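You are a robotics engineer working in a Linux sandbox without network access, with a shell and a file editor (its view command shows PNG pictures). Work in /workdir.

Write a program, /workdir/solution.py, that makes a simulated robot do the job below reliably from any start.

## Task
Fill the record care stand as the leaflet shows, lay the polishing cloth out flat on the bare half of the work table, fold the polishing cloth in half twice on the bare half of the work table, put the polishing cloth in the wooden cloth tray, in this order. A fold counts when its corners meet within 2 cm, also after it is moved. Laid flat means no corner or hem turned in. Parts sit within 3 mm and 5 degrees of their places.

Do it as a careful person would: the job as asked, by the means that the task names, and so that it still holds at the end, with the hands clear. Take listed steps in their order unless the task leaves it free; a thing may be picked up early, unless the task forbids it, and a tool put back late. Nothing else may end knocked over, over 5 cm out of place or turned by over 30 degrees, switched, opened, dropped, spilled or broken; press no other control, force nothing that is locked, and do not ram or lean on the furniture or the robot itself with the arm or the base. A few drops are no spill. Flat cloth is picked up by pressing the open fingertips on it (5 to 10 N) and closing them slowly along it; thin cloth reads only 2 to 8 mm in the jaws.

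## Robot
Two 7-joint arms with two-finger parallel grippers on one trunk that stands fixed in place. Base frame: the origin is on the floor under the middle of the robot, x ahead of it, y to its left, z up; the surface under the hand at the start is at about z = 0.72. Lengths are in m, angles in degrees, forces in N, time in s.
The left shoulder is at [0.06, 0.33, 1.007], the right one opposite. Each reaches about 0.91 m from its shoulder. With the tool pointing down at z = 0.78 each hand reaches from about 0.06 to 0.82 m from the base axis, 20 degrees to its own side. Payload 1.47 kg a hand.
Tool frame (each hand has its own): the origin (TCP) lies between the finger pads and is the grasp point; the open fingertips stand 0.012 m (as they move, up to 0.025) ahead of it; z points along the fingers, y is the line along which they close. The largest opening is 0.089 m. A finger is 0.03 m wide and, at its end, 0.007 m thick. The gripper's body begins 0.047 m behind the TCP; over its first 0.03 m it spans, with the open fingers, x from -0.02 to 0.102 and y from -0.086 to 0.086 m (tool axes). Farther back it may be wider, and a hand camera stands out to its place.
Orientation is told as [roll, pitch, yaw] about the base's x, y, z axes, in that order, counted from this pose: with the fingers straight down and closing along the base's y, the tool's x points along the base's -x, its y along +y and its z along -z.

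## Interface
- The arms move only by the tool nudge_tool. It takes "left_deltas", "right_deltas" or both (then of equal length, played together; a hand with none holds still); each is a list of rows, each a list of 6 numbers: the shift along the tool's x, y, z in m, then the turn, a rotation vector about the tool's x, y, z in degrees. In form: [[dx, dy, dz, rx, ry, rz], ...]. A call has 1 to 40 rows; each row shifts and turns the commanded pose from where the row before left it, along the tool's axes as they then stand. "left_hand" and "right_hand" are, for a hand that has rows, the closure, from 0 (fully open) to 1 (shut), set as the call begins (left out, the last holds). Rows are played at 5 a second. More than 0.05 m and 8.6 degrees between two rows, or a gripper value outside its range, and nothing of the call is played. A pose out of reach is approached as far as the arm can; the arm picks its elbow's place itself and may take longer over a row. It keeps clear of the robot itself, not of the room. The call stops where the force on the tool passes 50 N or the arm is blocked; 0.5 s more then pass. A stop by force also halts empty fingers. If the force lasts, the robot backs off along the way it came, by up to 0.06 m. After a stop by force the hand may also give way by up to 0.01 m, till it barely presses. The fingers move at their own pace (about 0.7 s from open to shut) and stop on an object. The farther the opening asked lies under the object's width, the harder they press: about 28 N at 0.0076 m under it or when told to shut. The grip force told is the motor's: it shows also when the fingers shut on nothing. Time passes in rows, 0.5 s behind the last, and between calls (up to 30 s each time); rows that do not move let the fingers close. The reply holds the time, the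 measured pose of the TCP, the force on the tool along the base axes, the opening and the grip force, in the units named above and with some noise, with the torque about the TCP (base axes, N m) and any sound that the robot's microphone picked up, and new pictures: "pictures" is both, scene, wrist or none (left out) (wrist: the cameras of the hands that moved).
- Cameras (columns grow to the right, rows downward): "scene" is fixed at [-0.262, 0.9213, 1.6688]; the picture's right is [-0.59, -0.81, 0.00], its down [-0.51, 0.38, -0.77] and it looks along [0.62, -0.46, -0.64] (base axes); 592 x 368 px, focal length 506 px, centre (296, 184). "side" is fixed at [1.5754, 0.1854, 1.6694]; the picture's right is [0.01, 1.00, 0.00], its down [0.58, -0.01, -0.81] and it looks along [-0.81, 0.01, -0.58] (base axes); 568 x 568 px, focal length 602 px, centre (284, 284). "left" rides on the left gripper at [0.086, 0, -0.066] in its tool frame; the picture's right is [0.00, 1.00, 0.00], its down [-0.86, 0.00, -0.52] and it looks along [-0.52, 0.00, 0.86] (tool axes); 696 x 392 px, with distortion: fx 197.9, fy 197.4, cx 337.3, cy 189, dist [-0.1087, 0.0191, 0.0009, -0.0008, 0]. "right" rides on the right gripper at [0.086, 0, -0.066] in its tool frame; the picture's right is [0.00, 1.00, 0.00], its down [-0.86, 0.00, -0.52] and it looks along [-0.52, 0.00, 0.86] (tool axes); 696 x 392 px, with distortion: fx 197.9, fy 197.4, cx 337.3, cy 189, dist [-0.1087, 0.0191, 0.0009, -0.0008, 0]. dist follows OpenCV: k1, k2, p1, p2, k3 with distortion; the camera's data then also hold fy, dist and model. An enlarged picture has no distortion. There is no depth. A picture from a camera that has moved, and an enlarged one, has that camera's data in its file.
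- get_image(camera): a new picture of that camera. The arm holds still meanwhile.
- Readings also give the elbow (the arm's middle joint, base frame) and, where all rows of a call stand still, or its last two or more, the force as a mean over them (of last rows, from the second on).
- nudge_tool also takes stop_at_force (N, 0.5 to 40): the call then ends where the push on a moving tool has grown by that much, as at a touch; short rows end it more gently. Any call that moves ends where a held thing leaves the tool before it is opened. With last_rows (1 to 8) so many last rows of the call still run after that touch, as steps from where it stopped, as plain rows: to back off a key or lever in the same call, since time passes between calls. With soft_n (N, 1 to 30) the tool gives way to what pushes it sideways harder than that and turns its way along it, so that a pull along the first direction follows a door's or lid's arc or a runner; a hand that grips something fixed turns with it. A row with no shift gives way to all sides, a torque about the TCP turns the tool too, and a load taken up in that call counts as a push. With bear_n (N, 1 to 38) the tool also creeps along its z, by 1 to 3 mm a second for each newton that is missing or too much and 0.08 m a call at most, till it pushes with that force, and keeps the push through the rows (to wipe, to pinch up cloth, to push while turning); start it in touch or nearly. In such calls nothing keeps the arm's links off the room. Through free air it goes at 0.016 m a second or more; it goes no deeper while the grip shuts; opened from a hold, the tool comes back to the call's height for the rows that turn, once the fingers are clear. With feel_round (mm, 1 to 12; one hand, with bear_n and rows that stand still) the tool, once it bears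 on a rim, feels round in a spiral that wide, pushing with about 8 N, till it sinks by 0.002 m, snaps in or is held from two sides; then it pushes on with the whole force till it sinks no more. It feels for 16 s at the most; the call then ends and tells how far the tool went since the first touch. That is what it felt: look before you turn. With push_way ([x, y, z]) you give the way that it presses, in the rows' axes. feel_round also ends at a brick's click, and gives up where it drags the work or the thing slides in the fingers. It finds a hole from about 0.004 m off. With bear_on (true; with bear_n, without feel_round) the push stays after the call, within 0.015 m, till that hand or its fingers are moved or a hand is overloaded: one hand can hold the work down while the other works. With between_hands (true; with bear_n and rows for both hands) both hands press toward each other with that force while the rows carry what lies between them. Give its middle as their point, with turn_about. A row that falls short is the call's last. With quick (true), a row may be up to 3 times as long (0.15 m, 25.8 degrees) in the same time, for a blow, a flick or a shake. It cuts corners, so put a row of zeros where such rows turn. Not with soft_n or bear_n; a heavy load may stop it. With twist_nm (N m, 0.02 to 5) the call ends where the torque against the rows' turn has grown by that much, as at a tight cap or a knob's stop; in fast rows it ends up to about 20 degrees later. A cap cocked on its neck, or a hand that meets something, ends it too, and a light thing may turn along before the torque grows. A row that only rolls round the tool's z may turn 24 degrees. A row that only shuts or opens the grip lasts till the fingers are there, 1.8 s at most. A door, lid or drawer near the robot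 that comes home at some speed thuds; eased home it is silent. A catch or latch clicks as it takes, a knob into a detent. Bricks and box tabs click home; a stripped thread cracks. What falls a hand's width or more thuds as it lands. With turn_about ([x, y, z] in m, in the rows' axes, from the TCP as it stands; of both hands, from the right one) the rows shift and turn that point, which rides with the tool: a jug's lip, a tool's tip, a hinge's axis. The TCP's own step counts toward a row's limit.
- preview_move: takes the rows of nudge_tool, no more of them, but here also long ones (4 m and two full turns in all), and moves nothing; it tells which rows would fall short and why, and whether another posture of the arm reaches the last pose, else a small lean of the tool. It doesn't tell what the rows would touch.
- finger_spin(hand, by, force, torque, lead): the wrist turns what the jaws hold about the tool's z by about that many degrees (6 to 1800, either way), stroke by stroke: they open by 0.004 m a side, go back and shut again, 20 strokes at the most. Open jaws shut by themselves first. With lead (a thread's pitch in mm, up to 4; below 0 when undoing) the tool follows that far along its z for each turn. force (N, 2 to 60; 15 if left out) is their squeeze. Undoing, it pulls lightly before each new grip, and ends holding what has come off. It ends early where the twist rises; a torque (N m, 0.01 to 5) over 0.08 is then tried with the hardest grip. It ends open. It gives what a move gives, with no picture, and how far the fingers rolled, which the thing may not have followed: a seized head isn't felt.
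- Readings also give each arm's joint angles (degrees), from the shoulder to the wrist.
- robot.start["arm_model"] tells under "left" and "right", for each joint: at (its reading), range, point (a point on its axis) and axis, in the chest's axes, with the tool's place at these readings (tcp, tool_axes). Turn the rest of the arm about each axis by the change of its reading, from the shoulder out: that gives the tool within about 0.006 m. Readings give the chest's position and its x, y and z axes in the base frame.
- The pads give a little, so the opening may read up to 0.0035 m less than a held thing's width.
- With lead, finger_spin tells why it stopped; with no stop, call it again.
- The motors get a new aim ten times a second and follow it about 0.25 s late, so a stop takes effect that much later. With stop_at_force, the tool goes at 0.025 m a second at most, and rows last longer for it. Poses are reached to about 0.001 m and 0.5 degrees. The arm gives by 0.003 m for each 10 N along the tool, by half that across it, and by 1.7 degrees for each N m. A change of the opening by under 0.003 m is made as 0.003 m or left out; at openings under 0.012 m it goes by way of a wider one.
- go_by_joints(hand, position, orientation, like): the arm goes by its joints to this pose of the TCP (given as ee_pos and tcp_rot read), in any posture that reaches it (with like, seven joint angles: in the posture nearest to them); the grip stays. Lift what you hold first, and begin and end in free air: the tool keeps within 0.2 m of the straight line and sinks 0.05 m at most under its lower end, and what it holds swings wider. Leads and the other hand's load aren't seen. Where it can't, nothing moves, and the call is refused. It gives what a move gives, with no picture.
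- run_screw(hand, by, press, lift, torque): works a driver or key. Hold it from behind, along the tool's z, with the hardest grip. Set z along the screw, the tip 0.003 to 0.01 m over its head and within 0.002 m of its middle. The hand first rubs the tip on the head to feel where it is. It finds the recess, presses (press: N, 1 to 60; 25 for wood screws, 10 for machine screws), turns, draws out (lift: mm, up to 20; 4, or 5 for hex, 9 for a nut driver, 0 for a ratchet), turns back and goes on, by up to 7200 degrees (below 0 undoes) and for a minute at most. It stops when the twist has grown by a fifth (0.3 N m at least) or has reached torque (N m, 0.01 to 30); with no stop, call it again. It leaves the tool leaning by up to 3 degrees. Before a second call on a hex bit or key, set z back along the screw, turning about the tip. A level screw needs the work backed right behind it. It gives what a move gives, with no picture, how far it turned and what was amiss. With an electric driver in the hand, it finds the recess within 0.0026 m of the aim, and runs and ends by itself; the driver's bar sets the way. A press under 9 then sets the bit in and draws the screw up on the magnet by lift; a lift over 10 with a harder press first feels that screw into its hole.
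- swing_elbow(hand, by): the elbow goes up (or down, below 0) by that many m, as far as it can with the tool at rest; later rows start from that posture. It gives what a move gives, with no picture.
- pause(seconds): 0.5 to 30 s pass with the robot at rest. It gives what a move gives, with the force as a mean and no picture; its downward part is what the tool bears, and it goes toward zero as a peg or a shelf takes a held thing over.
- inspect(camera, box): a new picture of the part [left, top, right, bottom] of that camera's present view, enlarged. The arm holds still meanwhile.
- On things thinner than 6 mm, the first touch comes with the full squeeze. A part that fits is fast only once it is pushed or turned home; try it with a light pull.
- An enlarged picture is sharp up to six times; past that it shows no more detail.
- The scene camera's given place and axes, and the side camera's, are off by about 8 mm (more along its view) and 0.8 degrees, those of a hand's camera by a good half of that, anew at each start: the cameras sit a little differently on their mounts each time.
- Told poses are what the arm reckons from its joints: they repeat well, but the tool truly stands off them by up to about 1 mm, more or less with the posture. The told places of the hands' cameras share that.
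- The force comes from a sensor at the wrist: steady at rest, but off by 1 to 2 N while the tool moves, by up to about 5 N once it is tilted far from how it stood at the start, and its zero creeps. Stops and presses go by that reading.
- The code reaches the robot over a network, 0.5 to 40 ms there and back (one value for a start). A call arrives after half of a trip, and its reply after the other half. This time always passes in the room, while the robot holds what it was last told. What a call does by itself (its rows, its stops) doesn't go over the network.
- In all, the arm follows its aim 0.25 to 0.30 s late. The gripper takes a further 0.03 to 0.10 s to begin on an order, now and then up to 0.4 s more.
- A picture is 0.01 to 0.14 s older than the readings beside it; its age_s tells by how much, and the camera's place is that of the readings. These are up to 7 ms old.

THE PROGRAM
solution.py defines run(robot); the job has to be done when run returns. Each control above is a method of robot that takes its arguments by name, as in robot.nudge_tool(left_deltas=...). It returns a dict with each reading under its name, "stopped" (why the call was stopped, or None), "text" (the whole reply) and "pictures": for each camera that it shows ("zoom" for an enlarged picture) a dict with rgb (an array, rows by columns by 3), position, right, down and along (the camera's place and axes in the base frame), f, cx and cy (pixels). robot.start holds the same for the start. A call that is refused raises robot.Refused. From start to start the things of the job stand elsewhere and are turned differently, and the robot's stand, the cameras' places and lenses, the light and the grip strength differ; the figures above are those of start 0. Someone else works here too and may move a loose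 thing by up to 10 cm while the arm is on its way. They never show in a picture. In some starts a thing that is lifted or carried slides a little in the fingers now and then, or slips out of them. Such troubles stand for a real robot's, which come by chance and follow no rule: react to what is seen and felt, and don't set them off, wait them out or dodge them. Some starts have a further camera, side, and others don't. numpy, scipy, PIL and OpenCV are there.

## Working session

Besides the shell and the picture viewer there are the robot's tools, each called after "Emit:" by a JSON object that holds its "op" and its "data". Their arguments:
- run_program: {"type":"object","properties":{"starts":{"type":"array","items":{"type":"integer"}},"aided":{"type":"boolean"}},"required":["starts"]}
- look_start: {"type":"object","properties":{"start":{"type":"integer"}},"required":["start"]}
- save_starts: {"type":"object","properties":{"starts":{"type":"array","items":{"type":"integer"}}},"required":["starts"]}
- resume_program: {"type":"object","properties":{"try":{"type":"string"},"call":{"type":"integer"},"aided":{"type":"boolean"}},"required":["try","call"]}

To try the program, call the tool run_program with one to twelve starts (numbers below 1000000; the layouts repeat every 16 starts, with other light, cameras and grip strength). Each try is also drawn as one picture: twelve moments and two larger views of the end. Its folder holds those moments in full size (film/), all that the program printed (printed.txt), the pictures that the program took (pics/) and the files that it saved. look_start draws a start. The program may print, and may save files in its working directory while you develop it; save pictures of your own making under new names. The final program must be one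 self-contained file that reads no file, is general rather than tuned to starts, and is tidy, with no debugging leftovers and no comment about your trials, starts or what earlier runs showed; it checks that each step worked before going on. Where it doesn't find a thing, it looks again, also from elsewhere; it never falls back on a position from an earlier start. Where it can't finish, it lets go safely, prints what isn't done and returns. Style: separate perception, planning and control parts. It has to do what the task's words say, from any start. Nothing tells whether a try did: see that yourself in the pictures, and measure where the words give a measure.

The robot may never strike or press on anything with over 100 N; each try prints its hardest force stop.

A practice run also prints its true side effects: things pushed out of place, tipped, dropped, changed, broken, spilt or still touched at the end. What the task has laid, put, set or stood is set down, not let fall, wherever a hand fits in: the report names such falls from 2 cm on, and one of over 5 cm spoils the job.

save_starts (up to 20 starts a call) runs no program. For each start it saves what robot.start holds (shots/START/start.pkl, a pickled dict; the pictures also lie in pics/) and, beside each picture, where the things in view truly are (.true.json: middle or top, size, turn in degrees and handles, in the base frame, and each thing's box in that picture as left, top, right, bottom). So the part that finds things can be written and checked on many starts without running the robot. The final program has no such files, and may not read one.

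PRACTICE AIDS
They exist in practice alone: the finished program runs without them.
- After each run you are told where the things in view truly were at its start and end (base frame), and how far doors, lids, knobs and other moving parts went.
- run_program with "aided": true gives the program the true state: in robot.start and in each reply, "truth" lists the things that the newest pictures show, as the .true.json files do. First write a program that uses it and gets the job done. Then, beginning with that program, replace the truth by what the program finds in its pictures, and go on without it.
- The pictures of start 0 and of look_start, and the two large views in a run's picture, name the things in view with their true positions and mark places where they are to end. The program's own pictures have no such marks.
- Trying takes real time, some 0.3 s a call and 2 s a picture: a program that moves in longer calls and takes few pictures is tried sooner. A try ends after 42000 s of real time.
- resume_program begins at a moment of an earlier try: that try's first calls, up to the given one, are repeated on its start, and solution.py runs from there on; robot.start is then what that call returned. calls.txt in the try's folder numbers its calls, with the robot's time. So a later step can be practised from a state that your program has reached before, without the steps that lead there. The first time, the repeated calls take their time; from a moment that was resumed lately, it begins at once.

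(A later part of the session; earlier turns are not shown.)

```bash
cd /workdir && cat xp.py e1.py dbg.py build.py lg.sh show.py lib.py
```

```text
# ---- experiment helpers (dev only) ----
import os as _os, pickle as _pk, re as _re
START = int(_re.search(r'start(\d+)', _os.getcwd()).group(1))
_init = Rig.__init__
def _init2(self, robot):
    f = '/workdir/cache/lens%d.pkl' % START
    if 'scene' in robot.start.get('pictures', {}) and 'left' in robot.start['pictures']:
        _pk.dump(robot.start['pictures'], open(f, 'wb'))
    else:
        robot.start['pictures'] = _pk.load(open(f, 'rb')) if _os.path.exists(f) else _pk.load(open('/workdir/shots/%d/start.pkl' % START, 'rb'))['pictures']
    _init(self, robot)
    _RIG[0] = self
    t = robot.start.get('truth')
    if t: _TRUTH.update({x['name']: x for x in (t['things'] if isinstance(t, dict) else t)})
Rig.__init__ = _init2
def true_corners():
    c = _TRUTH['polishing cloth']; k = np.array(c['own_corners'])
    log('  TRUE corners', (k * 1000).round().astype(int).tolist(), 'open', c['lies_open'], 'top', c['top_z'], 'sides', np.linalg.norm(k - np.roll(k, 1, 0), axis=1) * 1000)
    return k
def snap(rig, cam, pts, name):
    v = rig.look(cam, pts); im = v.rgb[..., ::-1].astype(np.uint8).copy()
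    if 'polishing cloth' in _TRUTH:
        for i, u in enumerate(v.project(true_corners())):
            u = tuple(int(x) for x in np.clip(u, -999, 9999)); cv2.circle(im, u, 3, (0, 0, 255), 1); cv2.putText(im, str(i), (u[0] + 4, u[1] - 4), 0, .4, (255, 0, 0), 1)
    cv2.imwrite('s%03d_%s.png' % (_N[0], name), im); return v
def P(x, y, z, roll=0, pitch=0, yaw=0): return Pose([x, y, z], tool_axes(roll, pitch, yaw))
def overhead(rig, c, name, side='left', h=0.36, half=0.19):
    c = at_height(c, TABLE_Z); goal = look_pose(side, c + [-0.12, 0, h], c, 40); now = rig.pose(side)
    up = Pose(at_height(now.at, max(now.at[2], 0.9)), now.axes)
    rig.move({side: [up, *between(side, up, goal)]}); return snap(rig, side, around(c, half), name)
def xpose(s, x, y, z, pitch=0, yaw=90):
    return within_reach(s, Pose([x, y, max(z, 0.745)], turned([0, np.radians(pitch), 0]) @ tool_axes(0, 0, yaw * SIDES[s])))
def pinch(rig, goals, gap=0.055, bear=7):
    S = list(goals)
    up = {s: Pose(at_height(rig.pose(s).at, max(rig.pose(s).at[2], 0.82)), rig.pose(s).axes) for s in S}
    rig.move({s: [up[s], Pose(at_height(g.at, 0.82), g.axes), Pose(at_height(g.at, 0.76), g.axes)] for s, g in goals.items()}, gaps=dict.fromkeys(S, gap), rest=0)
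    rig.move({s: [Pose(at_height(g.at, 0.7425), g.axes)] for s, g in goals.items()}, 0.05, rest=1)
    rig.hold(S, 2, bear_n=bear); rig.hold(S, 2, 0.0, bear_n=bear)
    if max(rig.gap(s) for s in S) > 0.003: rig.hold(S, 2, 0.0, bear_n=3)
def park_right(rig): 
    now = rig.pose('right'); rig.move({'right': [Pose(at_height(now.at, max(now.at[2], 0.85)), now.axes), P(0.42, -0.25, 0.95, yaw=-70)]})
def touch(rig, goals, gap=0.02, bear=5):
    S = list(goals)
    up = {s: Pose(at_height(rig.pose(s).at, max(rig.pose(s).at[2], 0.80)), rig.pose(s).axes) for s in S}
    rig.move({s: [up[s], Pose(at_height(g.at, 0.80), g.axes), Pose(at_height(g.at, 0.765), g.axes)] for s, g in goals.items()}, gaps=dict.fromkeys(S, gap), rest=0)
    rig.move({s: [Pose(at_height(g.at, 0.7212 + fingertip_reach(gap)), g.axes)] for s, g in goals.items()}, 0.05, rest=1)
    rig.hold(S, 2, bear_n=bear)
def shift(rig, sides, d, speed=0.06, **k):
    return rig.move({s: [rig.pose(s).shifted(np.array(d))] for s in sides}, speed, **k)
def sidepose(s, q, theta=42, psi=0):
    axes = turned([np.radians(-SIDES[s] * theta), 0, 0]) @ tool_axes(0, 0, -SIDES[s] * psi)
    return Pose(np.array(q) - 0.024 * axes[:, 2], axes)
def side_posture(rig, s, pose):
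    rpy = Rotation.from_matrix(pose.axes @ FINGERS_DOWN).as_euler('xyz', degrees=True)
    rig.call('go_by_joints', hand=s, position=[float(x) for x in pose.at], orientation=[float(x) for x in rpy], like=[0, 5, 0, 135, 50, 60, 130])
    log(rig.readings[s + '_joint angles'])
def run(robot):
    rig = Rig(robot); k = true_corners(); edge = 0.37
    touch(rig, {'left': xpose('left', 0.45, 0.04, 0, yaw=0)}, 0.085, 4)
    shift(rig, ['left'], [-0.033, 0, 0], 0.04, bear_n=4)
    shift(rig, ['left'], [0, 0, 0.12], 0.15)
    k = true_corners()
    ys = {'left': k[0][1] - 0.022, 'right': k[1][1] + 0.022}
    for s in SIDES: side_posture(rig, s, sidepose(s, [edge, ys[s] + SIDES[s] * 0.03, 0.86]))
    def both(*pts): return {s: [sidepose(s, [x, ys[s] + SIDES[s] * o, z], th, ps) for x, o, z, th, ps in pts] for s in SIDES}
    g = edge - 0.018
    rig.move(both((g, 0.025, 0.765, 42, 0)), 0.1, gaps=dict.fromkeys(SIDES, 0.075))
    if rig.move(both((g, 0.015, 0.725, 42, 0), (g, 0.0, 0.722, 42, 0)), 0.1, stop_at_force=4): return
    snap(rig, 'left', None, 'open'); snap(rig, 'right', None, 'open')
    rig.hold(SIDES, 4, 0.0)
    snap(rig, 'left', None, 'shut'); snap(rig, 'right', None, 'shut')
    rig.move(both((g, 0, 0.80, 45, 40), (g + 0.01, 0, 0.885, 50, 90), (g + 0.07, 0, 0.86, 45, 130), (g + 0.13, 0, 0.80, 35, 170)), 0.12)
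    snap(rig, 'left', None, 'over'); snap(rig, 'side', around(np.array([edge + 0.1, 0.04, 0.72]), 0.15, 0.1), 'over')
    k = true_corners()
    if k[2][0] > 0.62: return
    far = {'left': k[3] + [0.004, 0.016, 0], 'right': k[2]}
    def at(dx, o, z, th): return {s: [sidepose(s, [far[s][0] + dx, far[s][1] + SIDES[s] * o, z], th, 180)] for s in SIDES}
    rig.move(at(-0.008, -0.022, 0.732, 28), 0.06)
    snap(rig, 'left', None, 'down')
    rig.hold(SIDES, 3, 0.013)
    rig.move(at(-0.008, 0.0, 0.742, 28), 0.05, rest=0); rig.move(at(-0.008, 0.01, 0.84, 28), 0.12)
    snap(rig, 'side', around(np.array([edge + 0.1, 0.04, 0.72]), 0.13, 0.02), 'end')


# ---- development logging (not part of the final file) ----
import time as _time, pickle as _pickle, traceback as _tb
np.set_printoptions(precision=1, suppress=True, linewidth=200)
_T0 = _time.time(); _LOG = []; _N = [0]; _RIG = [None]; _TRUTH = {}; _LAST = ['']
def log(*a):
    with open('log.txt', 'a') as f: print('%5.1f' % (_RIG[0].readings['time'] if _RIG[0] else 0), *a, file=f)
def _draw(view, bs, name):
    im = view.rgb[..., ::-1].astype(np.uint8).copy()
    for b in bs:
        m = EdgeMatches(view, b, [o for o in bs if o is not b], 0.001)
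        for u, w in zip(view.project(b.world(m.points)), m.weights): cv2.circle(im, tuple(int(x) for x in np.round(u)), 1, (0, 255, 0) if w > .3 else (255, 0, 255), -1)
    cv2.imwrite('d%03d_%s.png' % (_N[0], name), im)
_call = Rig.call
def _logged(self, control, **a):
    _RIG[0] = self; r = _call(self, control, **a); _N[0] += 1
    t = r.get('truth')
    if t: _TRUTH.update({x['name']: x for x in (t['things'] if isinstance(t, dict) else t)})
    if control == 'inspect':
        _pickle.dump((r['pictures']['zoom'], a['camera'], self.cameras[a['camera']].mount, self.cameras[a['camera']].gains, {s: (self.pose(s).at, self.pose(s).axes, self.gap(s)) for s in SIDES}, dict(_TRUTH)), open('v%03d.pkl' % _N[0], 'wb'))
        log('#%d look' % _N[0], a['camera'])
    else:
        sides = [s for s in SIDES if s + '_deltas' in a or a.get('hand') == s]
        log('#%d' % _N[0], control[:5], len(a.get('left_deltas') or a.get('right_deltas') or []), {k: (round(v, 2) if isinstance(v, float) else v) for k, v in a.items() if 'deltas' not in k and k != 'push_way'} or '',
            *['%s %s %s gap %.1f g%.0f F%s' % (s[0], self.pose(s).at * 1000, np.array(self.readings[s + '_tcp_rot']), self.gap(s) * 1000, self.readings[s + '_grip_force'], self.force(s)) for s in sides], ('STOP ' + r['stopped'][:60]) if r.get('stopped') else '')
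        _LAST[0] = r.get('text', '')
        if 'feel_round' in a or 'sound' in r and r['sound']: log('   ', r['text'][:300].replace('\n', ' '), r.get('sound'))
    return r
Rig.call = _logged
_move = Rig.move
def _moved(self, *a, **k):
    r = _move(self, *a, **k)
    if r and 'fell short' in r: log('   SHORT', _LAST[0][:260].replace('\n', ' '), self.readings['left_joint angles'], self.readings['right_joint angles'])
    return r
Rig.move = _moved
def _wrap(cls, name, after=None):
    f = getattr(cls, name)
    def g(self, *a, **k):
        name in ('recheck', 'search') or log('>', name, *[x.name for x in a if isinstance(x, Part)])
        try: r = f(self, *a, **k)
        except Setback as e: log('< SETBACK', name, e); raise
        if after: after(self, r, *a)
        return r
    setattr(cls, name, g)
def _err(name, body):
    t = _TRUTH.get(name)
    return (body.middle - t['centre']) * 1000 if t else None
def _after_stand(self, r):
    log('mount', self.rig.cameras['left'].mount * 1000, 'stand', _err('record care stand', self.stand), round(self.stand.yaw, 2), [(_err(p.name, b)) for p, b in self.parts.items()])
_wrap(StandWork, 'find_stand', _after_stand)
for _n in ('find_part', 'pick', 'insert', 'put_in', 'back_off'): _wrap(StandWork, _n)
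_wrap(StandWork, 'recheck', lambda self, r, part, body, *a: log('  recheck', None if r is None else ((r.at - body.at) * 1000, _err(part.name, r))))
_wrap(StandWork, 'search', lambda self, r, part, views: log('  search', r and (_err(part.name, self.parts[part]), round(joint_evidence(views, self.parts[part], self.things(part)), 2))))
def _log_slide(self, view, seen, merit):
    log('  slide', (seen.at - self.load.as_seen.at) * 1000, self.load.as_seen.turn_to(seen), 'ev %.2f' % merit)
def _log_aim(self, part, view, stand, others):
    _draw(view, [Body(part.shape, others[0].at, others[0].axes), stand], 'aim')
    log('  aim: seat shift', (self.seat(part, stand).at - self.seat(part).at) * 1000, 'ev %.2f' % evidence(view, stand, others))
StandWork.log_aim = _log_aim; StandWork.log_slide = _log_slide
_run = run
def run(robot):
    try: _run(robot)
    except Exception: log(_tb.format_exc()); print(_tb.format_exc()[-200:])
    log('done real %.0f' % (_time.time() - _T0))
import glob,sys
# build.py final | build.py [extra files...]
parts=[open(f).read().strip('\n') for f in sorted(glob.glob('/workdir/src/*.py'))]
text='\n\n\n'.join(parts)+'\n'
if sys.argv[1:]!=['final']:
    for f in sys.argv[1:]: text+='\n\n'+open(f).read()
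    text+=open('/workdir/dbg.py').read()
open('/workdir/solution.py','w').write(text); compile(text,'solution.py','exec'); print(len(text.splitlines()),'lines')
#!/bin/bash
# lg.sh run -> compact log
grep -v " look " $(ls -d runs/$1*| head -1)/log.txt | awk '{k=$0; sub(/^ *[0-9.]+/,"",k); if (k!=p) print; p=k}' | sed -e "s/'left_hand': [0-9.]*, //; s/, 'like': [^}]*//; s/'position.*}//" -e 's/  */ /g' | cut -c1-${2:-190}
import sys,glob,cv2,numpy as np,os
# show.py runprefix height [name filters] -> v/a.png of s*.png
a=sys.argv[1:]; H=int(a[1]) if len(a)>1 else 330
runs=sorted(glob.glob('runs/'+a[0]+'*')) if a and a[0]!='-' else sorted(glob.glob('runs/*'))[-1:]
rows=[];W=1800
for run in runs:
    rows.append([]);w=0
    for f in sorted(glob.glob(run+'/s[0-9]*.png')):
        if len(a)>2 and not any(k in os.path.basename(f) for k in a[2:]): continue
        i=cv2.imread(f); i=cv2.resize(i,(int(i.shape[1]*H/i.shape[0]),H),interpolation=cv2.INTER_AREA)
        cv2.putText(i,run.split('start')[1]+':'+os.path.basename(f)[1:-4],(3,12),0,0.42,(255,255,255),1)
        if w+i.shape[1]>W: rows.append([]);w=0
        rows[-1].append(i);w+=i.shape[1]
rows=[np.hstack(r) for r in rows if r];W=max(r.shape[1] for r in rows)
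cv2.imwrite('v/a.png',np.vstack([np.pad(r,((0,0),(0,W-r.shape[1]),(0,0))) for r in rows]))
import glob,pickle,json,time,sys,os
for _f in sorted(glob.glob('/workdir/src/*.py')): exec(compile(open(_f).read(),_f,'exec'))
np.set_printoptions(precision=2,suppress=True,linewidth=170)
def draw(view,bs,k=1.0):
    im=cv2.resize(view.rgb[...,::-1].astype(np.uint8),None,fx=k,fy=k,interpolation=cv2.INTER_CUBIC)
    for b in bs:
        m=EdgeMatches(view,b,[o for o in bs if o is not b],0.001)
        for u,w in zip(view.project(b.world(m.points)),m.weights): cv2.circle(im,tuple(int(x) for x in np.round((u+.5)*k-.5)),1 if k>1 else 0,(0,255,0) if w>.3 else (255,0,255),-1)
    return im
def undist(p):
    if 'dist' not in p: return p
    K=np.array([[p['f'],0,p['cx']-.5],[0,p['fy'],p['cy']-.5],[0,0,1]]); K2=K.copy(); K2[0,0]=K2[1,1]=p['f']*.88
    q=dict(p); q['rgb']=cv2.undistort(p['rgb'],K,np.array(p['dist']),None,K2); q['f']=K2[0,0]; return q
def loadview(f):
    z,name,mount,gains,hands,T=pickle.load(open(f,'rb')); c=Camera(); c.mount=mount; c.gains=gains
    scr=[Body(hand_shape(g,s!=name),a,R) for s,(a,R,g) in hands.items()]
    v=View(z,c,scr); v.hands=hands; return v,T
def truebody(shape,t): return Body(shape,[*t['centre'][:2],t['foot_top_z'][0]],about_up(t['yaw']+90))
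def sheet(ims,cols,out='v/a.png'):
    h=max(i.shape[0] for i in ims);w=max(i.shape[1] for i in ims); M=np.zeros((h*((len(ims)+cols-1)//cols),w*cols,3),np.uint8)
    for k,i in enumerate(ims): M[k//cols*h:k//cols*h+i.shape[0],k%cols*w:k%cols*w+i.shape[1]]=i
    cv2.imwrite(out,M)
def planview(f,c,half=0.19,step=0.0006,z=0.722,k=1.0,mount=None,corners=True):
    v,T=loadview(f)
    if mount is not None: v.camera.mount=np.array(mount)
    im,pl=plan_image(v,v.rgb,c,half,step,z); im=im[::-1,::-1,::-1].copy()
    if k!=1: m=cv2.GaussianBlur(im,(0,0),40); im=m+(cv2.GaussianBlur(im,(0,0),1.5)-m)*k
    im=np.clip(im,0,255).astype(np.uint8)
    if corners and 'polishing cloth' in T:
        for i,p in enumerate(T['polishing cloth']['own_corners']):
            u=(int((c[1]+half-p[1])/step),int((c[0]+half-p[0])/step)); cv2.circle(im,u,3,(0,0,255),1); cv2.putText(im,str(i),(u[0]+4,u[1]-4),0,.4,(255,0,0),1)
    return im
```

```bash
cd /workdir && cat src/c_edges.py
```

```text
# ======================================================================================
# Perception: cameras and the fit of known shapes to the edges in pictures
# ======================================================================================

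class Camera:
    """What has been learnt of a camera: how far it sits off its told place and axes (a shift and a rotation
    vector in its own axes), and the gains that take out its colour cast."""

    def __init__(self):
        self.mount = np.zeros(6)
        self.gains = np.ones(3, np.float32)


class View:
    """An undistorted picture with the camera that took it. screens are bodies that block its sight."""

    def __init__(self, picture, camera, screens=()):
        self.rgb = np.asarray(picture["rgb"], np.float32)
        self.tones = cv2.GaussianBlur(np.log(self.rgb + 25.0), (0, 0), 0.8)
        self.focal = float(picture["f"])
        self.centre = np.array([picture["cx"], picture["cy"]], float) - 0.5
        self.told_eye = np.array(picture["position"], float)
        self.told_axes = np.c_[picture["right"], picture["down"], picture["along"]].astype(float)
        self.camera = camera
        self.screens = list(screens)
        self.masks = {}

    def pose(self, mount=None):
        mount = self.camera.mount if mount is None else mount
        return self.told_eye + self.told_axes @ mount[:3], self.told_axes @ turned(mount[3:])

    @property
    def eye(self):
        return self.pose()[0]

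    def project(self, points, mount=None):
        eye, axes = self.pose(mount)
        seen = (np.asarray(points) - eye) @ axes
        return self.centre + self.focal * seen[..., :2] / np.maximum(seen[..., 2:], 1e-3)

    def on_plane(self, pixels, z):
        eye, axes = self.pose()
        pixels = np.atleast_2d(pixels)
        rays = np.c_[(pixels - self.centre) / self.focal, np.ones(len(pixels))] @ axes.T
        return eye + rays * ((z - eye[2]) / np.minimum(rays[:, 2], -1e-3))[:, None]

    def shows(self, points, others=(), border=4):
        """Whether each point is in the picture and not behind the fingers or one of the other bodies."""
        pixels = self.project(points)
        visible = ((pixels > border) & (pixels < np.array(self.rgb.shape[1::-1]) - 1 - border)).all(axis=1)
        for screen in self.screens:
            visible &= ~screen.hides(points, self.eye, 0.001)
        for body in others:
            visible &= ~body.hides(points, self.eye, -0.0007)
        return visible

    def ratios(self):
        """Green over red and blue over red at each pixel."""
        colours = cv2.GaussianBlur(self.rgb, (0, 0), 1.0) * self.camera.gains + 1.0
        return colours[..., 1] / colours[..., 0], colours[..., 2] / colours[..., 0]

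    def mask(self, colour):
        if colour not in self.masks:
            inside = [(ratio > low) & (ratio < high) for ratio, (low, high) in zip(self.ratios(), COLOURS[colour])]
            self.masks[colour] = (inside[0] & inside[1]).astype(np.float32)
        return self.masks[colour]

    def edge_tensor(self, blur):
        """The products of the colour slopes across and down the picture, averaged over blur pixels."""
        across, down = (cv2.Sobel(self.tones, cv2.CV_32F, *order, scale=1 / 8) for order in ((1, 0), (0, 1)))
        tensor = np.dstack([(a * b).sum(axis=2) for a, b in ((across, across), (across, down), (down, down))])
        tensor /= (tensor[..., :1] + tensor[..., 2:] + 0.04 ** 2)
        return cv2.GaussianBlur(tensor, (0, 0), blur) * max(1.0, blur / 1.2)


def sample(image, pixels):
    """The image's values at an array of pixel places (rows, columns, 2); zero outside it."""
    pixels = np.asarray(pixels, np.float32)
    return cv2.remap(image, pixels[..., 0], pixels[..., 1], cv2.INTER_LINEAR)


def visible_edges(view, body, others):
    """The body's edge points (in its own frame) that the view shows, and the edges' directions in the picture."""
    points, ways = body.shape.edges(body.local(view.eye))
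    visible = view.shows(body.world(points), [body, *others])
    points, ways = points[visible], ways[visible]
    return points, unit(view.project(body.world(points + 1e-4 * ways)) - view.project(body.world(points)))


class EdgeMatches:
    """The visible edge points of a body in a view, each with the picture edge found next to it."""

    def __init__(self, view, body, others, search):
        self.view = view
        self.points, along = visible_edges(view, body, others)
        self.normals = np.c_[-along[:, 1], along[:, 0]]
        pixels = view.project(body.world(self.points))
        self.found, self.weights = pixels, np.zeros(len(pixels))
        if len(pixels) == 0:
            return
        scale = view.focal / np.linalg.norm(body.world(self.points) - view.eye, axis=1)
        reach = np.maximum(search * scale, 2.0)
        steps = np.arange(-np.ceil(reach.max()) - 1, np.ceil(reach.max()) + 1.1, 0.5)
        across = pixels[:, None] + steps[None, :, None] * self.normals[:, None]
        profile = sum(sample(view.tones, across + side * along[:, None]) for side in (-1.5, 0, 1.5)) / 3
        slope = np.linalg.norm(profile[:, 2:] - profile[:, :-2], axis=2)
        inner, steps = slope[:, 1:-1], steps[2:-2]
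        peak = (inner >= slope[:, :-2]) & (inner > slope[:, 2:]) & (np.abs(steps) <= reach[:, None])
        merit = peak * np.sqrt(np.minimum(inner, 0.25)) * np.exp(-0.5 * (steps / reach[:, None]) ** 2)
        best, rows = merit.argmax(axis=1), np.arange(len(pixels))
        before, top, after = (slope[rows, best + k] for k in range(3))
        offset = steps[best] + 0.25 * (before - after) / np.minimum(before - 2 * top + after, -1e-9)
        self.weights = (merit[rows, best] > 0) * np.clip((top - 0.015) / 0.06, 0, 1)
        self.found = pixels + np.where(self.weights > 0, offset, 0)[:, None] * self.normals

    def misses(self, body, mount=None):
        """How many pixels each edge point lies off its picture edge."""
        return ((self.view.project(body.world(self.points), mount) - self.found) * self.normals).sum(axis=1)


def solve(residuals, spread, scale):
    """Robust least squares. spread is how far each unknown is expected to move (zero holds it),
    and residuals(change) gives misses and their weights; misses far beyond scale count for little."""
    free = np.flatnonzero(spread)
    change = np.zeros(len(spread))
    base, weights = residuals(change)
    nudges = 1e-3 * np.diag(spread)[free]
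    jacobian = np.array([(residuals(nudge)[0] - base) / 1e-3 for nudge in nudges]).T
    steps = np.zeros(len(free))
    for soften in (8, 4, 2, 1, 1, 1):
        trust = weights / (1 + ((base + jacobian @ steps) / (soften * scale)) ** 2)
        steps = -np.linalg.solve(jacobian.T @ (trust[:, None] * jacobian) + 4 * np.eye(len(free)), jacobian.T @ (trust * base))
    change[free] = steps * spread[free]
    return change


LEVEL_SPREAD = np.array([0.005, 0.005, 0, 0, 0, 0.05])
FREE_SPREAD = np.array([0.005, 0.005, 0.005, 0.02, 0.02, 0.05])
MOUNT_SPREAD = np.array([0.004, 0.004, 0.004, 0.006, 0.006, 0.006])


def fit(body, view, others=(), spread=LEVEL_SPREAD, searches=(0.003, 0.003, 0.002, 0.0012, 0.001)):
    """The body, moved so that its edges meet those in the view."""
    for search in searches:
        match = EdgeMatches(view, body, others, search)
        if match.weights.sum() < 6:
            break
        body = body.moved(solve(lambda change: (match.misses(body.moved(change)), match.weights), spread, 0.7))
    return body


def calibrate(sightings, bodies):
    """Finds the mount of a camera along with the level places of some bodies, and returns the bodies.
    Each sighting is a view and the bodies as they fit that view alone."""
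    camera = sightings[0][0].camera
    matches = [(k, EdgeMatches(view, body, [*seen[:k], *seen[k + 1:]], 0.001))
               for view, seen in sightings for k, body in enumerate(seen)]
    weights = np.r_[np.concatenate([match.weights for _, match in matches]), np.ones(6)]

    def shifted(change):
        return [body.moved(step) for body, step in zip(bodies, change[6:].reshape(-1, 6))]

    def residuals(change):
        mount, moved = camera.mount + change[:6], shifted(change)
        return np.concatenate([*(match.misses(moved[k], mount) for k, match in matches), 0.5 * mount / MOUNT_SPREAD]), weights

    for scale in (8, 3, 1, 0.7, 0.7):
        change = solve(residuals, np.r_[MOUNT_SPREAD, np.tile(LEVEL_SPREAD, len(bodies))], scale)
        camera.mount, bodies = camera.mount + change[:6], shifted(change)
    return bodies


def evidence(view, body, others=()):
    """From 0 to 1, how well the view bears out the body: the share of its edges that are there, lessened
    where its colour isn't. Zero where too little of it is in sight."""
    match = EdgeMatches(view, body, others, 0.001)
    if len(match.points) < 30:
        return 0.0
    near = max(1.0, 0.0006 * view.focal / np.linalg.norm(body.at - view.eye))
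    edges = float(np.mean(match.weights * (np.abs(match.misses(body)) < near)))
    return edges * float(colour_agreement(view, body, np.zeros((1, 1, 3)), lambda spots: view.shows(spots, [body, *others]))[0])


def colour_agreement(view, body, shifts, in_sight):
    """From 0 to 1 for each shift of the body, how well the view has its colours at the spots that are in sight."""
    agreement = np.ones(len(shifts))
    for rank, (colour, spots) in enumerate(body.shape.spots.items()):
        spots = body.world(spots)
        spots = spots[in_sight(spots)]
        share = sample(view.mask(colour), view.project(spots + shifts)).mean(axis=1) if len(spots) > 3 else 0.25
        agreement *= np.clip(share / 0.55, 0.8 if rank else 0.0, 1.0)
    return agreement


def likely_places(view, guesses, reach, step, count):
    """The best few of the bodies that come from shifting the guesses by up to reach over a level grid."""
    offsets = np.arange(-reach, reach + step / 2, step)
    grid = np.stack(np.meshgrid(offsets, offsets, [0.0], indexing="ij"), axis=-1).reshape(-1, 1, 3)
    shape = guesses[0].shape
    tensor = view.edge_tensor(max(0.8, 0.45 * step * view.focal / np.linalg.norm(guesses[0].at - view.eye)))
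    scores = np.zeros((len(guesses), len(grid)))
    for guess, score in zip(guesses, scores):
        points, ways = shape.edges(guess.local(view.eye))
        unhidden = np.flatnonzero(~guess.hides(guess.world(points), view.eye, -0.0007))
        unhidden = unhidden[::1 + len(unhidden) // 120]
        points, ways = guess.world(points[unhidden]), ways[unhidden] @ guess.axes.T
        tinted = colour_agreement(view, guess, grid, lambda spots: ~guess.hides(spots, view.eye, -0.0007))
        worth = np.flatnonzero(tinted > 0.3)
        if len(worth):
            pixels = view.project(points + grid[worth])
            u, v = np.moveaxis(unit(view.project(points + 1e-4 * ways + grid[worth]) - pixels), -1, 0)
            xx, xy, yy = np.moveaxis(sample(tensor, pixels), -1, 0)
            crossing = (v * v - u * u) * (xx - yy) - 4 * u * v * xy
            score[worth] = np.clip(crossing, -0.2, 0.7).mean(axis=1) * tinted[worth]
    places = []
    for _ in range(count):
        k, cell = np.unravel_index(scores.argmax(), scores.shape)
        if scores[k, cell] <= 0.02:
            break
        places.append(Body(shape, guesses[k].at + grid[cell, 0], guesses[k].axes))
        scores[:, np.linalg.norm(grid[:, 0] - grid[cell, 0], axis=1) < 2.1 * step] = 0
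    return places


def joint_evidence(views, body, others=()):
    """The evidence of those views that have most of the body in sight; one view of several counts for less."""
    skin = body.skin(0.02)
    merits = [evidence(view, body, others) for view in views if len(views) == 1 or view.shows(skin, others).mean() > 0.6]
    return sum(merits) / (len(merits) + (0.3 if len(merits) < min(len(views), 2) else 0.0))


def locate(views, guesses, reach, others=(), enough=0.5, spread=LEVEL_SPREAD, possible=None):
    """The body that the views bear out best near any of the guesses, or None. possible tells where it can be."""
    step, count = (0.002, 3) if reach <= 0.03 else (0.004, 6)
    best = None
    for view in views:
        for place in likely_places(view, guesses, reach, step, count):
            body = fit(place, view, others, spread)
            merit = joint_evidence(views, body, others) if possible is None or possible(body) else 0.0
            if merit >= enough:
                best, enough = body, merit
        if best is not None and enough > 0.65:
            break
    return best


def plan_image(view, image, centre, half, step, z):
    """The image as it lies on the level z about centre: rows go along x and columns along y.
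    Also gives the place of each cell."""
    offsets = np.arange(-half, half + step / 2, step)
    places = np.stack(np.meshgrid(centre[0] + offsets, centre[1] + offsets, [z], indexing="ij"), axis=-1)[:, :, 0]
    return sample(image, view.project(places)), places


def find_board(view):
    """The care board, as a bright oblong with a dark one across one end, or None."""
    step = 0.005
    plan, places = plan_image(view, view.tones[..., 2], (0.7, 0.4), 0.5, step, BOARD_Z)
    known = view.shows(places.reshape(-1, 3)).reshape(plan.shape)
    if not known.any():
        return None
    plan = np.where(known, plan, np.median(plan[known])).astype(np.float32)
    offsets = np.arange(-0.19, 0.1901, step)
    cells = np.stack(np.meshgrid(offsets, offsets, [0.0], indexing="ij"), axis=-1)[:, :, 0]
    candidates = []
    for yaw in range(-40, 41, 4):
        x, y, _ = np.moveaxis(cells @ about_up(yaw), -1, 0)
        pattern = (np.abs(x) < 0.15) & (np.abs(y) < 0.12) & ~((np.abs(x - 0.085) < 0.055) & (np.abs(y) < 0.108))
        match = cv2.matchTemplate(plan, pattern.astype(np.float32), cv2.TM_CCOEFF_NORMED)
        row, column = np.unravel_index(match.argmax(), match.shape)
        middle = places[row + len(offsets) // 2, column + len(offsets) // 2]
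        candidates.append((match.max(), Body(BOARD, at_height(middle, TABLE_Z), about_up(yaw))))
    merit, board = max(candidates, key=lambda candidate: candidate[0])
    return board if merit > 0.4 else None


def sight_stand(view, board):
    """The board and the stand on it as they fit this view alone, whatever the camera's mount, or None."""
    guesses = [Body(STAND, board.world([0.085, 0, BOARD.height]), about_up(board.yaw + turn)) for turn in range(-30, 31, 2)]
    stand = locate([view], guesses[12:19], 0.03, (), 0.45, FREE_SPREAD) or locate([view], guesses, 0.13, (), 0.45, FREE_SPREAD)
    if stand is None:
        return None
    return [fit(board, view, [stand], FREE_SPREAD, (0.008, 0.005, 0.003, 0.002, 0.001)), stand]


def balance_colours(view, board):
    """Sets the camera's gains from the bare part of the board's top."""
    spots = board.world([[x, y, BOARD.height] for x in np.arange(-0.14, 0.02, 0.01) for y in np.arange(-0.11, 0.111, 0.01)])
    spots = spots[view.shows(spots)]
    if len(spots) < 50:
        return
    colours = sample(view.rgb, view.project(spots)[None])[0] + 1.0
    pale = colours[:, 2] / colours[:, 0] > np.percentile(colours[:, 2] / colours[:, 0], 35)
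    unclipped = pale & (colours.max(axis=1) < 250)
    colours = colours[unclipped if unclipped.sum() > 15 else pale]
    view.camera.gains = (CREAM / np.median(colours / colours[:, :1], axis=0)).astype(np.float32)
```

```bash
cd /workdir && cat src/h_stand.py; ls runs; ls start0/pics
```

```text
# ======================================================================================
# The job, step 1: filling the stand
# ======================================================================================

PARKED = {"left": ([0.40, 0.33, 1.05], 45), "right": ([0.40, -0.25, 1.05], -30)}
FIRST_LOOKS = (([0.34, 0.36, 1.13], 30), ([0.36, 0.55, 1.13], 15), ([0.36, 0.15, 1.13], 60), ([0.48, 0.40, 1.16], 90))
BOARD_LOOKS = (([-0.17, -0.13, 0.35], 30), ([-0.19, 0.14, 0.35], 20), ([0.0, 0.08, 0.34], 150), ([-0.03, -0.16, 0.33], 95))
IN_HAND_SPREAD = np.array([0.003, 0.003, 0.003, 0.05, 0.05, 0.02])


@dataclass
class Load:
    """A part in the hand: its grasp, where it came from, its pose in the tool's frame, and that pose
    as a picture alone told it when it was taken."""
    part: Part
    grasp: Grasp
    origin: Pose
    in_hand: Pose
    as_seen: Pose

    def tool_for(self, place):
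        """The pose of the tool that has the part at a place."""
        return place.carrying(self.in_hand.inverse())


class StandWork:
    """Finds the board, the stand and the parts, and puts the parts in their places with the left hand."""

    side = "left"

    def __init__(self, rig):
        self.rig = rig
        self.board = self.stand = self.load = None
        self.parts = {}

    # ---- what is where ----

    def other_parts(self, but=None):
        return [body for part, body in self.parts.items() if part is not but]

    def things(self, but=None):
        return [self.stand, *self.other_parts(but)]

    def obstacles(self, but=None):
        return [Body(LEAFLET, self.stand.at, self.stand.axes), *self.things(but)]

    def seat(self, part, stand=None):
        stand = stand or self.stand
        return Body(part.shape, stand.world([*part.seat, STAND_FLOOR]), stand.axes)

    def is_seated(self, part):
        body, seat = self.parts.get(part), self.seat(part)
        return (body is not None and np.linalg.norm(body.at - seat.at) < 0.003 and body.tilt < 4
                and (part.is_round or abs(wrapped(body.yaw - seat.yaw, 180)) < 4))

    def floor_under(self, point):
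        """The height of what is under a point: the stand's plate, the board or the table."""
        for body, level in ((self.stand, BOARD_Z + STAND_FLOOR), (self.board, BOARD_Z)):
            if body.distance(at_height(point, body.at[2] + 0.003)[None])[0] < 0:
                return level
        return TABLE_Z

    # ---- looking ----

    def look_at_board(self, offset, turn, half=0.16):
        """A view of the board from a camera place given in the board's frame."""
        middle = at_height(self.board.at, BOARD_Z)
        self.travel(look_pose(self.side, self.board.world(offset), middle, turn), WIDEST_GAP)
        return self.rig.look(self.side, around(middle, half))

    def find_stand(self):
        """Finds the board, the stand and the parts, and with them how the hand's camera sits."""
        self.stand, self.parts = None, {}
        for eye, turn in FIRST_LOOKS:
            self.travel(look_pose(self.side, np.array(eye), np.array([0.6, eye[1], BOARD_Z]), turn), WIDEST_GAP)
            self.board = find_board(self.rig.look(self.side))
            if self.board is None:
                continue
            view = self.rig.look(self.side, around(at_height(self.board.at, BOARD_Z), 0.16))
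            balance_colours(view, self.board)
            if sight_stand(view, self.board) is None:
                continue
            views = [self.look_at_board(*look) for look in BOARD_LOOKS]
            sightings = [(view, seen) for view in views for seen in [sight_stand(view, self.board)] if seen]
            if len(sightings) < 3:
                continue
            first = sightings[0][1][1]
            board, stand = calibrate(sightings, [self.board, Body(STAND, at_height(first.at, BOARD_Z), about_up(first.yaw))])
            if joint_evidence(views, stand) > 0.4:
                self.board, self.stand = board, stand
                for part in PARTS:
                    self.search(part, views)
                return
            self.rig.cameras[self.side].mount = np.zeros(6)
        raise Unfinished("the record care stand wasn't found")

    def search(self, part, views):
        """Searches the views for a part, in its place and all round the board. Returns whether it was found."""
        self.parts.pop(part, None)
        others = self.things()
        body = locate(views, [self.seat(part)], 0.002, others, 0.5)
        turns = [0] if part.is_round else range(-90, 90, 6)
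        for level in (BOARD_Z, BOARD_Z + STAND_FLOOR, TABLE_Z):
            guesses = [Body(part.shape, at_height(self.board.at, level), about_up(self.stand.yaw + turn)) for turn in turns]
            body = body or locate(views, guesses, 0.26, others, 0.5, possible=lambda found: self.floor_under(found.at) == level)
        if body is not None:
            self.parts[part] = body
        return body is not None

    def find_part(self, part):
        """Looks for a part from one side after another."""
        views = []
        for look in (*BOARD_LOOKS[::-1], ([-0.22, 0.0, 0.42], 25)):
            views.append(self.look_at_board(*look, half=0.22))
            if len(views) >= 2 and self.search(part, views[-2:]):
                if joint_evidence(views, self.stand, self.other_parts()) < 0.3:
                    self.find_stand()
                return
        raise Setback(f"the {part.name} isn't to be seen")

    def close_view(self, body):
        return self.rig.look(self.side, np.vstack([body.skin(0.02), body.skin(0.02) * 1.25 - body.middle * 0.25, around(body.at, 0.04)]))

    def recheck(self, part, body, reach):
        """Notes the part where a close look shows it near body, or else forgets it. Returns what was seen."""
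        seen = locate([self.close_view(body)], [body], reach, self.things(part), 0.38)
        self.parts.pop(part, None)
        if seen is not None:
            self.parts[part] = seen
        return seen

    def seen_in_hand(self, view, body, others):
        """The held body's pose in the tool's frame as the view alone tells it, and the evidence for that."""
        body = fit(body, view, others, IN_HAND_SPREAD, (0.005, 0.004, 0.003, 0.002, 0.0015, 0.001, 0.001))
        return self.rig.pose(self.side).relative(body), evidence(view, body, others)

    # ---- moving ----

    def travel(self, goal, gap=None):
        """Goes to goal over all that stands about; a load is carried low and slowly."""
        skin = hand_shape(max(self.rig.gap(self.side), gap or 0)).skin(0.015)
        obstacles = [TABLE]
        if self.stand is not None:
            obstacles += [self.board, *self.things(self.load and self.load.part)]
        if self.load:
            skin = np.vstack([skin, self.load.in_hand.world(self.load.part.shape.skin(0.008))])
        path = route(self.side, self.rig.pose(self.side), goal, skin, obstacles, 0.010 if self.load else 0.025)
        stopped = self.rig.move({self.side: path}, 0.12 if self.load else 0.2, None if gap is None else {self.side: gap})
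        if stopped:
            raise Setback(stopped)

    def rise(self, height):
        self.rig.move({self.side: [self.rig.pose(self.side).shifted(UP * height)]}, 0.08)

    def is_holding(self):
        return self.load is not None and self.rig.gap(self.side) > 0.006 + max(self.load.grasp.width - 0.012, 0)

    # ---- handling a part ----

    def pick(self, part):
        """Takes a part, having made sure from close by that it is still there."""
        for _ in range(3):
            body = self.parts[part]
            grasp = plan_grasp(self.side, part, body, self.seat(part), self.obstacles(part))
            if grasp is None:
                raise Setback(f"there is no room to take the {part.name}")
            rise = part.shape.height - grasp.pose.at[2] + 0.045
            self.travel(body.carrying(grasp.pose).shifted(UP * rise), grasp.opening)
            seen = self.recheck(part, body, 0.016)
            if seen is None:
                raise Setback(f"the {part.name} isn't where it was")
            if apart(seen.at, body.at) < 0.005:
                break
        else:
            raise Setback(f"the {part.name} doesn't stay where it is seen")
        origin = Pose(seen.at, body.axes if part.is_round else seen.axes)
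        goal = origin.carrying(grasp.pose)
        if self.rig.move({self.side: [goal.shifted(UP * (rise - 0.012)), goal]}, 0.05, stop_at_force=4):
            raise Setback(f"the fingers met something on the way to the {part.name}")
        self.rig.hold([self.side], 4, grasp.width - 0.012)
        if not -0.005 < self.rig.gap(self.side) - grasp.width < 0.003:
            raise Setback(f"the {part.name} isn't between the fingers")
        view, others = self.close_view(seen), self.things(part)
        held = seen.put(origin)
        held = fit(held, view, others, LEVEL_SPREAD * [1, 1, 1, 1, 1, not part.is_round])
        in_hand = self.rig.pose(self.side).relative(held)
        self.load = Load(part, grasp, origin, in_hand, self.seen_in_hand(view, held, others)[0])
        del self.parts[part]

    def note_slide(self, view):
        """Brings the load's pose in the hand up to date if the view shows that it has slid."""
        load, tool = self.load, self.rig.pose(self.side)
        expected = tool.carrying(load.as_seen)
        guesses = [Body(load.part.shape, expected.at, expected.axes)]
        seen, merit = self.seen_in_hand(view, guesses[0], self.things())
        self.log_slide(view, seen, merit)
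        if merit < 0.35:
            raise Setback(f"the {load.part.name} doesn't sit in the fingers as it did")
        if np.linalg.norm(seen.at - load.as_seen.at) > 0.002 or np.linalg.norm(load.as_seen.turn_to(seen)[:2]) > 2.5:
            load.in_hand = seen.carrying(load.as_seen.relative(load.in_hand))
            load.as_seen = seen

    def aim(self):
        """Looks at the held part and at its place. Returns the tool's pose that has the part seated."""
        part = self.load.part
        held = self.seat(part).put(self.rig.pose(self.side).carrying(self.load.in_hand))
        view = self.rig.look(self.side, np.vstack([held.skin(0.02), around(self.seat(part).at, 0.06)]))
        if not self.is_holding():
            raise Setback(f"the {part.name} has slipped out")
        self.note_slide(view)
        others = [held, *self.other_parts()]
        stand = fit(self.stand, view, others, searches=(0.002, 0.0015, 0.001))
        self.log_aim(part, view, stand, others)
        if evidence(view, stand, others) < 0.22:
            raise Setback("the stand isn't where it was")
        return self.load.tool_for(self.seat(part, stand))

    def insert(self, goal):
        """Lowers the load into its place, feeling for it if it lands on the rim. Returns whether it is home."""
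        def is_home():
            return self.rig.pose(self.side).at[2] < goal.at[2] + 0.0025

        above = goal.shifted(UP * (self.load.part.depth + 0.004))
        self.rig.move({self.side: [above]}, 0.04, rest=1)
        self.rig.settle(self.side, above)
        self.rig.move({self.side: [goal.shifted(UP * -0.003)]}, 0.012, rest=0, stop_at_force=3)
        if not is_home() and self.is_holding():
            down = [float(way) for way in -UP @ self.rig.pose(self.side).axes]
            self.rig.hold([self.side], 4, bear_n=6, feel_round=3, push_way=down)
        return is_home()

    def let_go(self):
        load, self.load = self.load, None
        self.rig.hold([self.side], 3, max(load.grasp.release, self.rig.gap(self.side) + 0.006))
        self.rise(load.part.shape.height - load.grasp.pose.at[2] + 0.045)

    def put_in(self, part):
        self.pick(part)
        for _ in range(3):
            self.travel(self.load.tool_for(self.seat(part)).shifted(UP * (part.depth + 0.014)))
            if self.insert(self.aim()):
                self.let_go()
                self.recheck(part, self.seat(part), 0.002)
                return
        raise Setback(f"the {part.name} doesn't go into its place")

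    def back_off(self):
        """After a setback: sets down what is held where it came from, and lifts the hand clear."""
        if self.is_holding():
            goal = self.load.tool_for(self.load.origin)
            try:
                self.travel(goal.shifted(UP * 0.02))
            except Setback:
                pass
        if self.is_holding():
            self.rig.move({self.side: [self.rig.pose(self.side).shifted(UP * -0.06)]}, 0.025, rest=0, stop_at_force=3)
            self.let_go()
        elif self.rig.pose(self.side).at[2] < 0.9:
            self.rig.hold([self.side], 2, min(self.rig.gap(self.side) + 0.006, WIDEST_GAP))
            self.rise(0.06)
        self.load = None

    def fill(self):
        """Puts the parts in, in the leaflet's order, and checks at the end that they all sit."""
        self.find_stand()
        for _ in range(3):
            for part in PARTS:
                self.see_to(part)
            views = [self.look_at_board(*look) for look in BOARD_LOOKS[::3]]
            for part in PARTS:
                self.search(part, views)
            if all(self.is_seated(part) for part in PARTS):
                return
        raise Unfinished("not all parts stay in their places in the stand")

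    def see_to(self, part):
        trouble = f"the {part.name} doesn't sit in its place"
        for _ in range(7):
            try:
                if part not in self.parts:
                    self.find_part(part)
                if self.is_seated(part):
                    return
                self.put_in(part)
            except Setback as setback:
                trouble = str(setback)
                self.back_off()
                self.parts.pop(part, None)
        raise Unfinished(trouble)
002_start12
003_start9
004_start9
005_start9
006_start9
007_start9
008_start9
009_start9
010_start9
011_start0
011_start10
011_start3
011_start5
012_start0
012_start10
012_start3
012_start5
013_start1
013_start11
013_start13
013_start2
013_start4
013_start6
013_start7
013_start8
014_start9
015_start9
016_start9
017_start9
018_start9
019_start9
020_start9
021_start9
000_left.json
000_left.png
000_right.json
000_right.png
000_scene.json
000_scene.png
000_side.json
000_side.png
```

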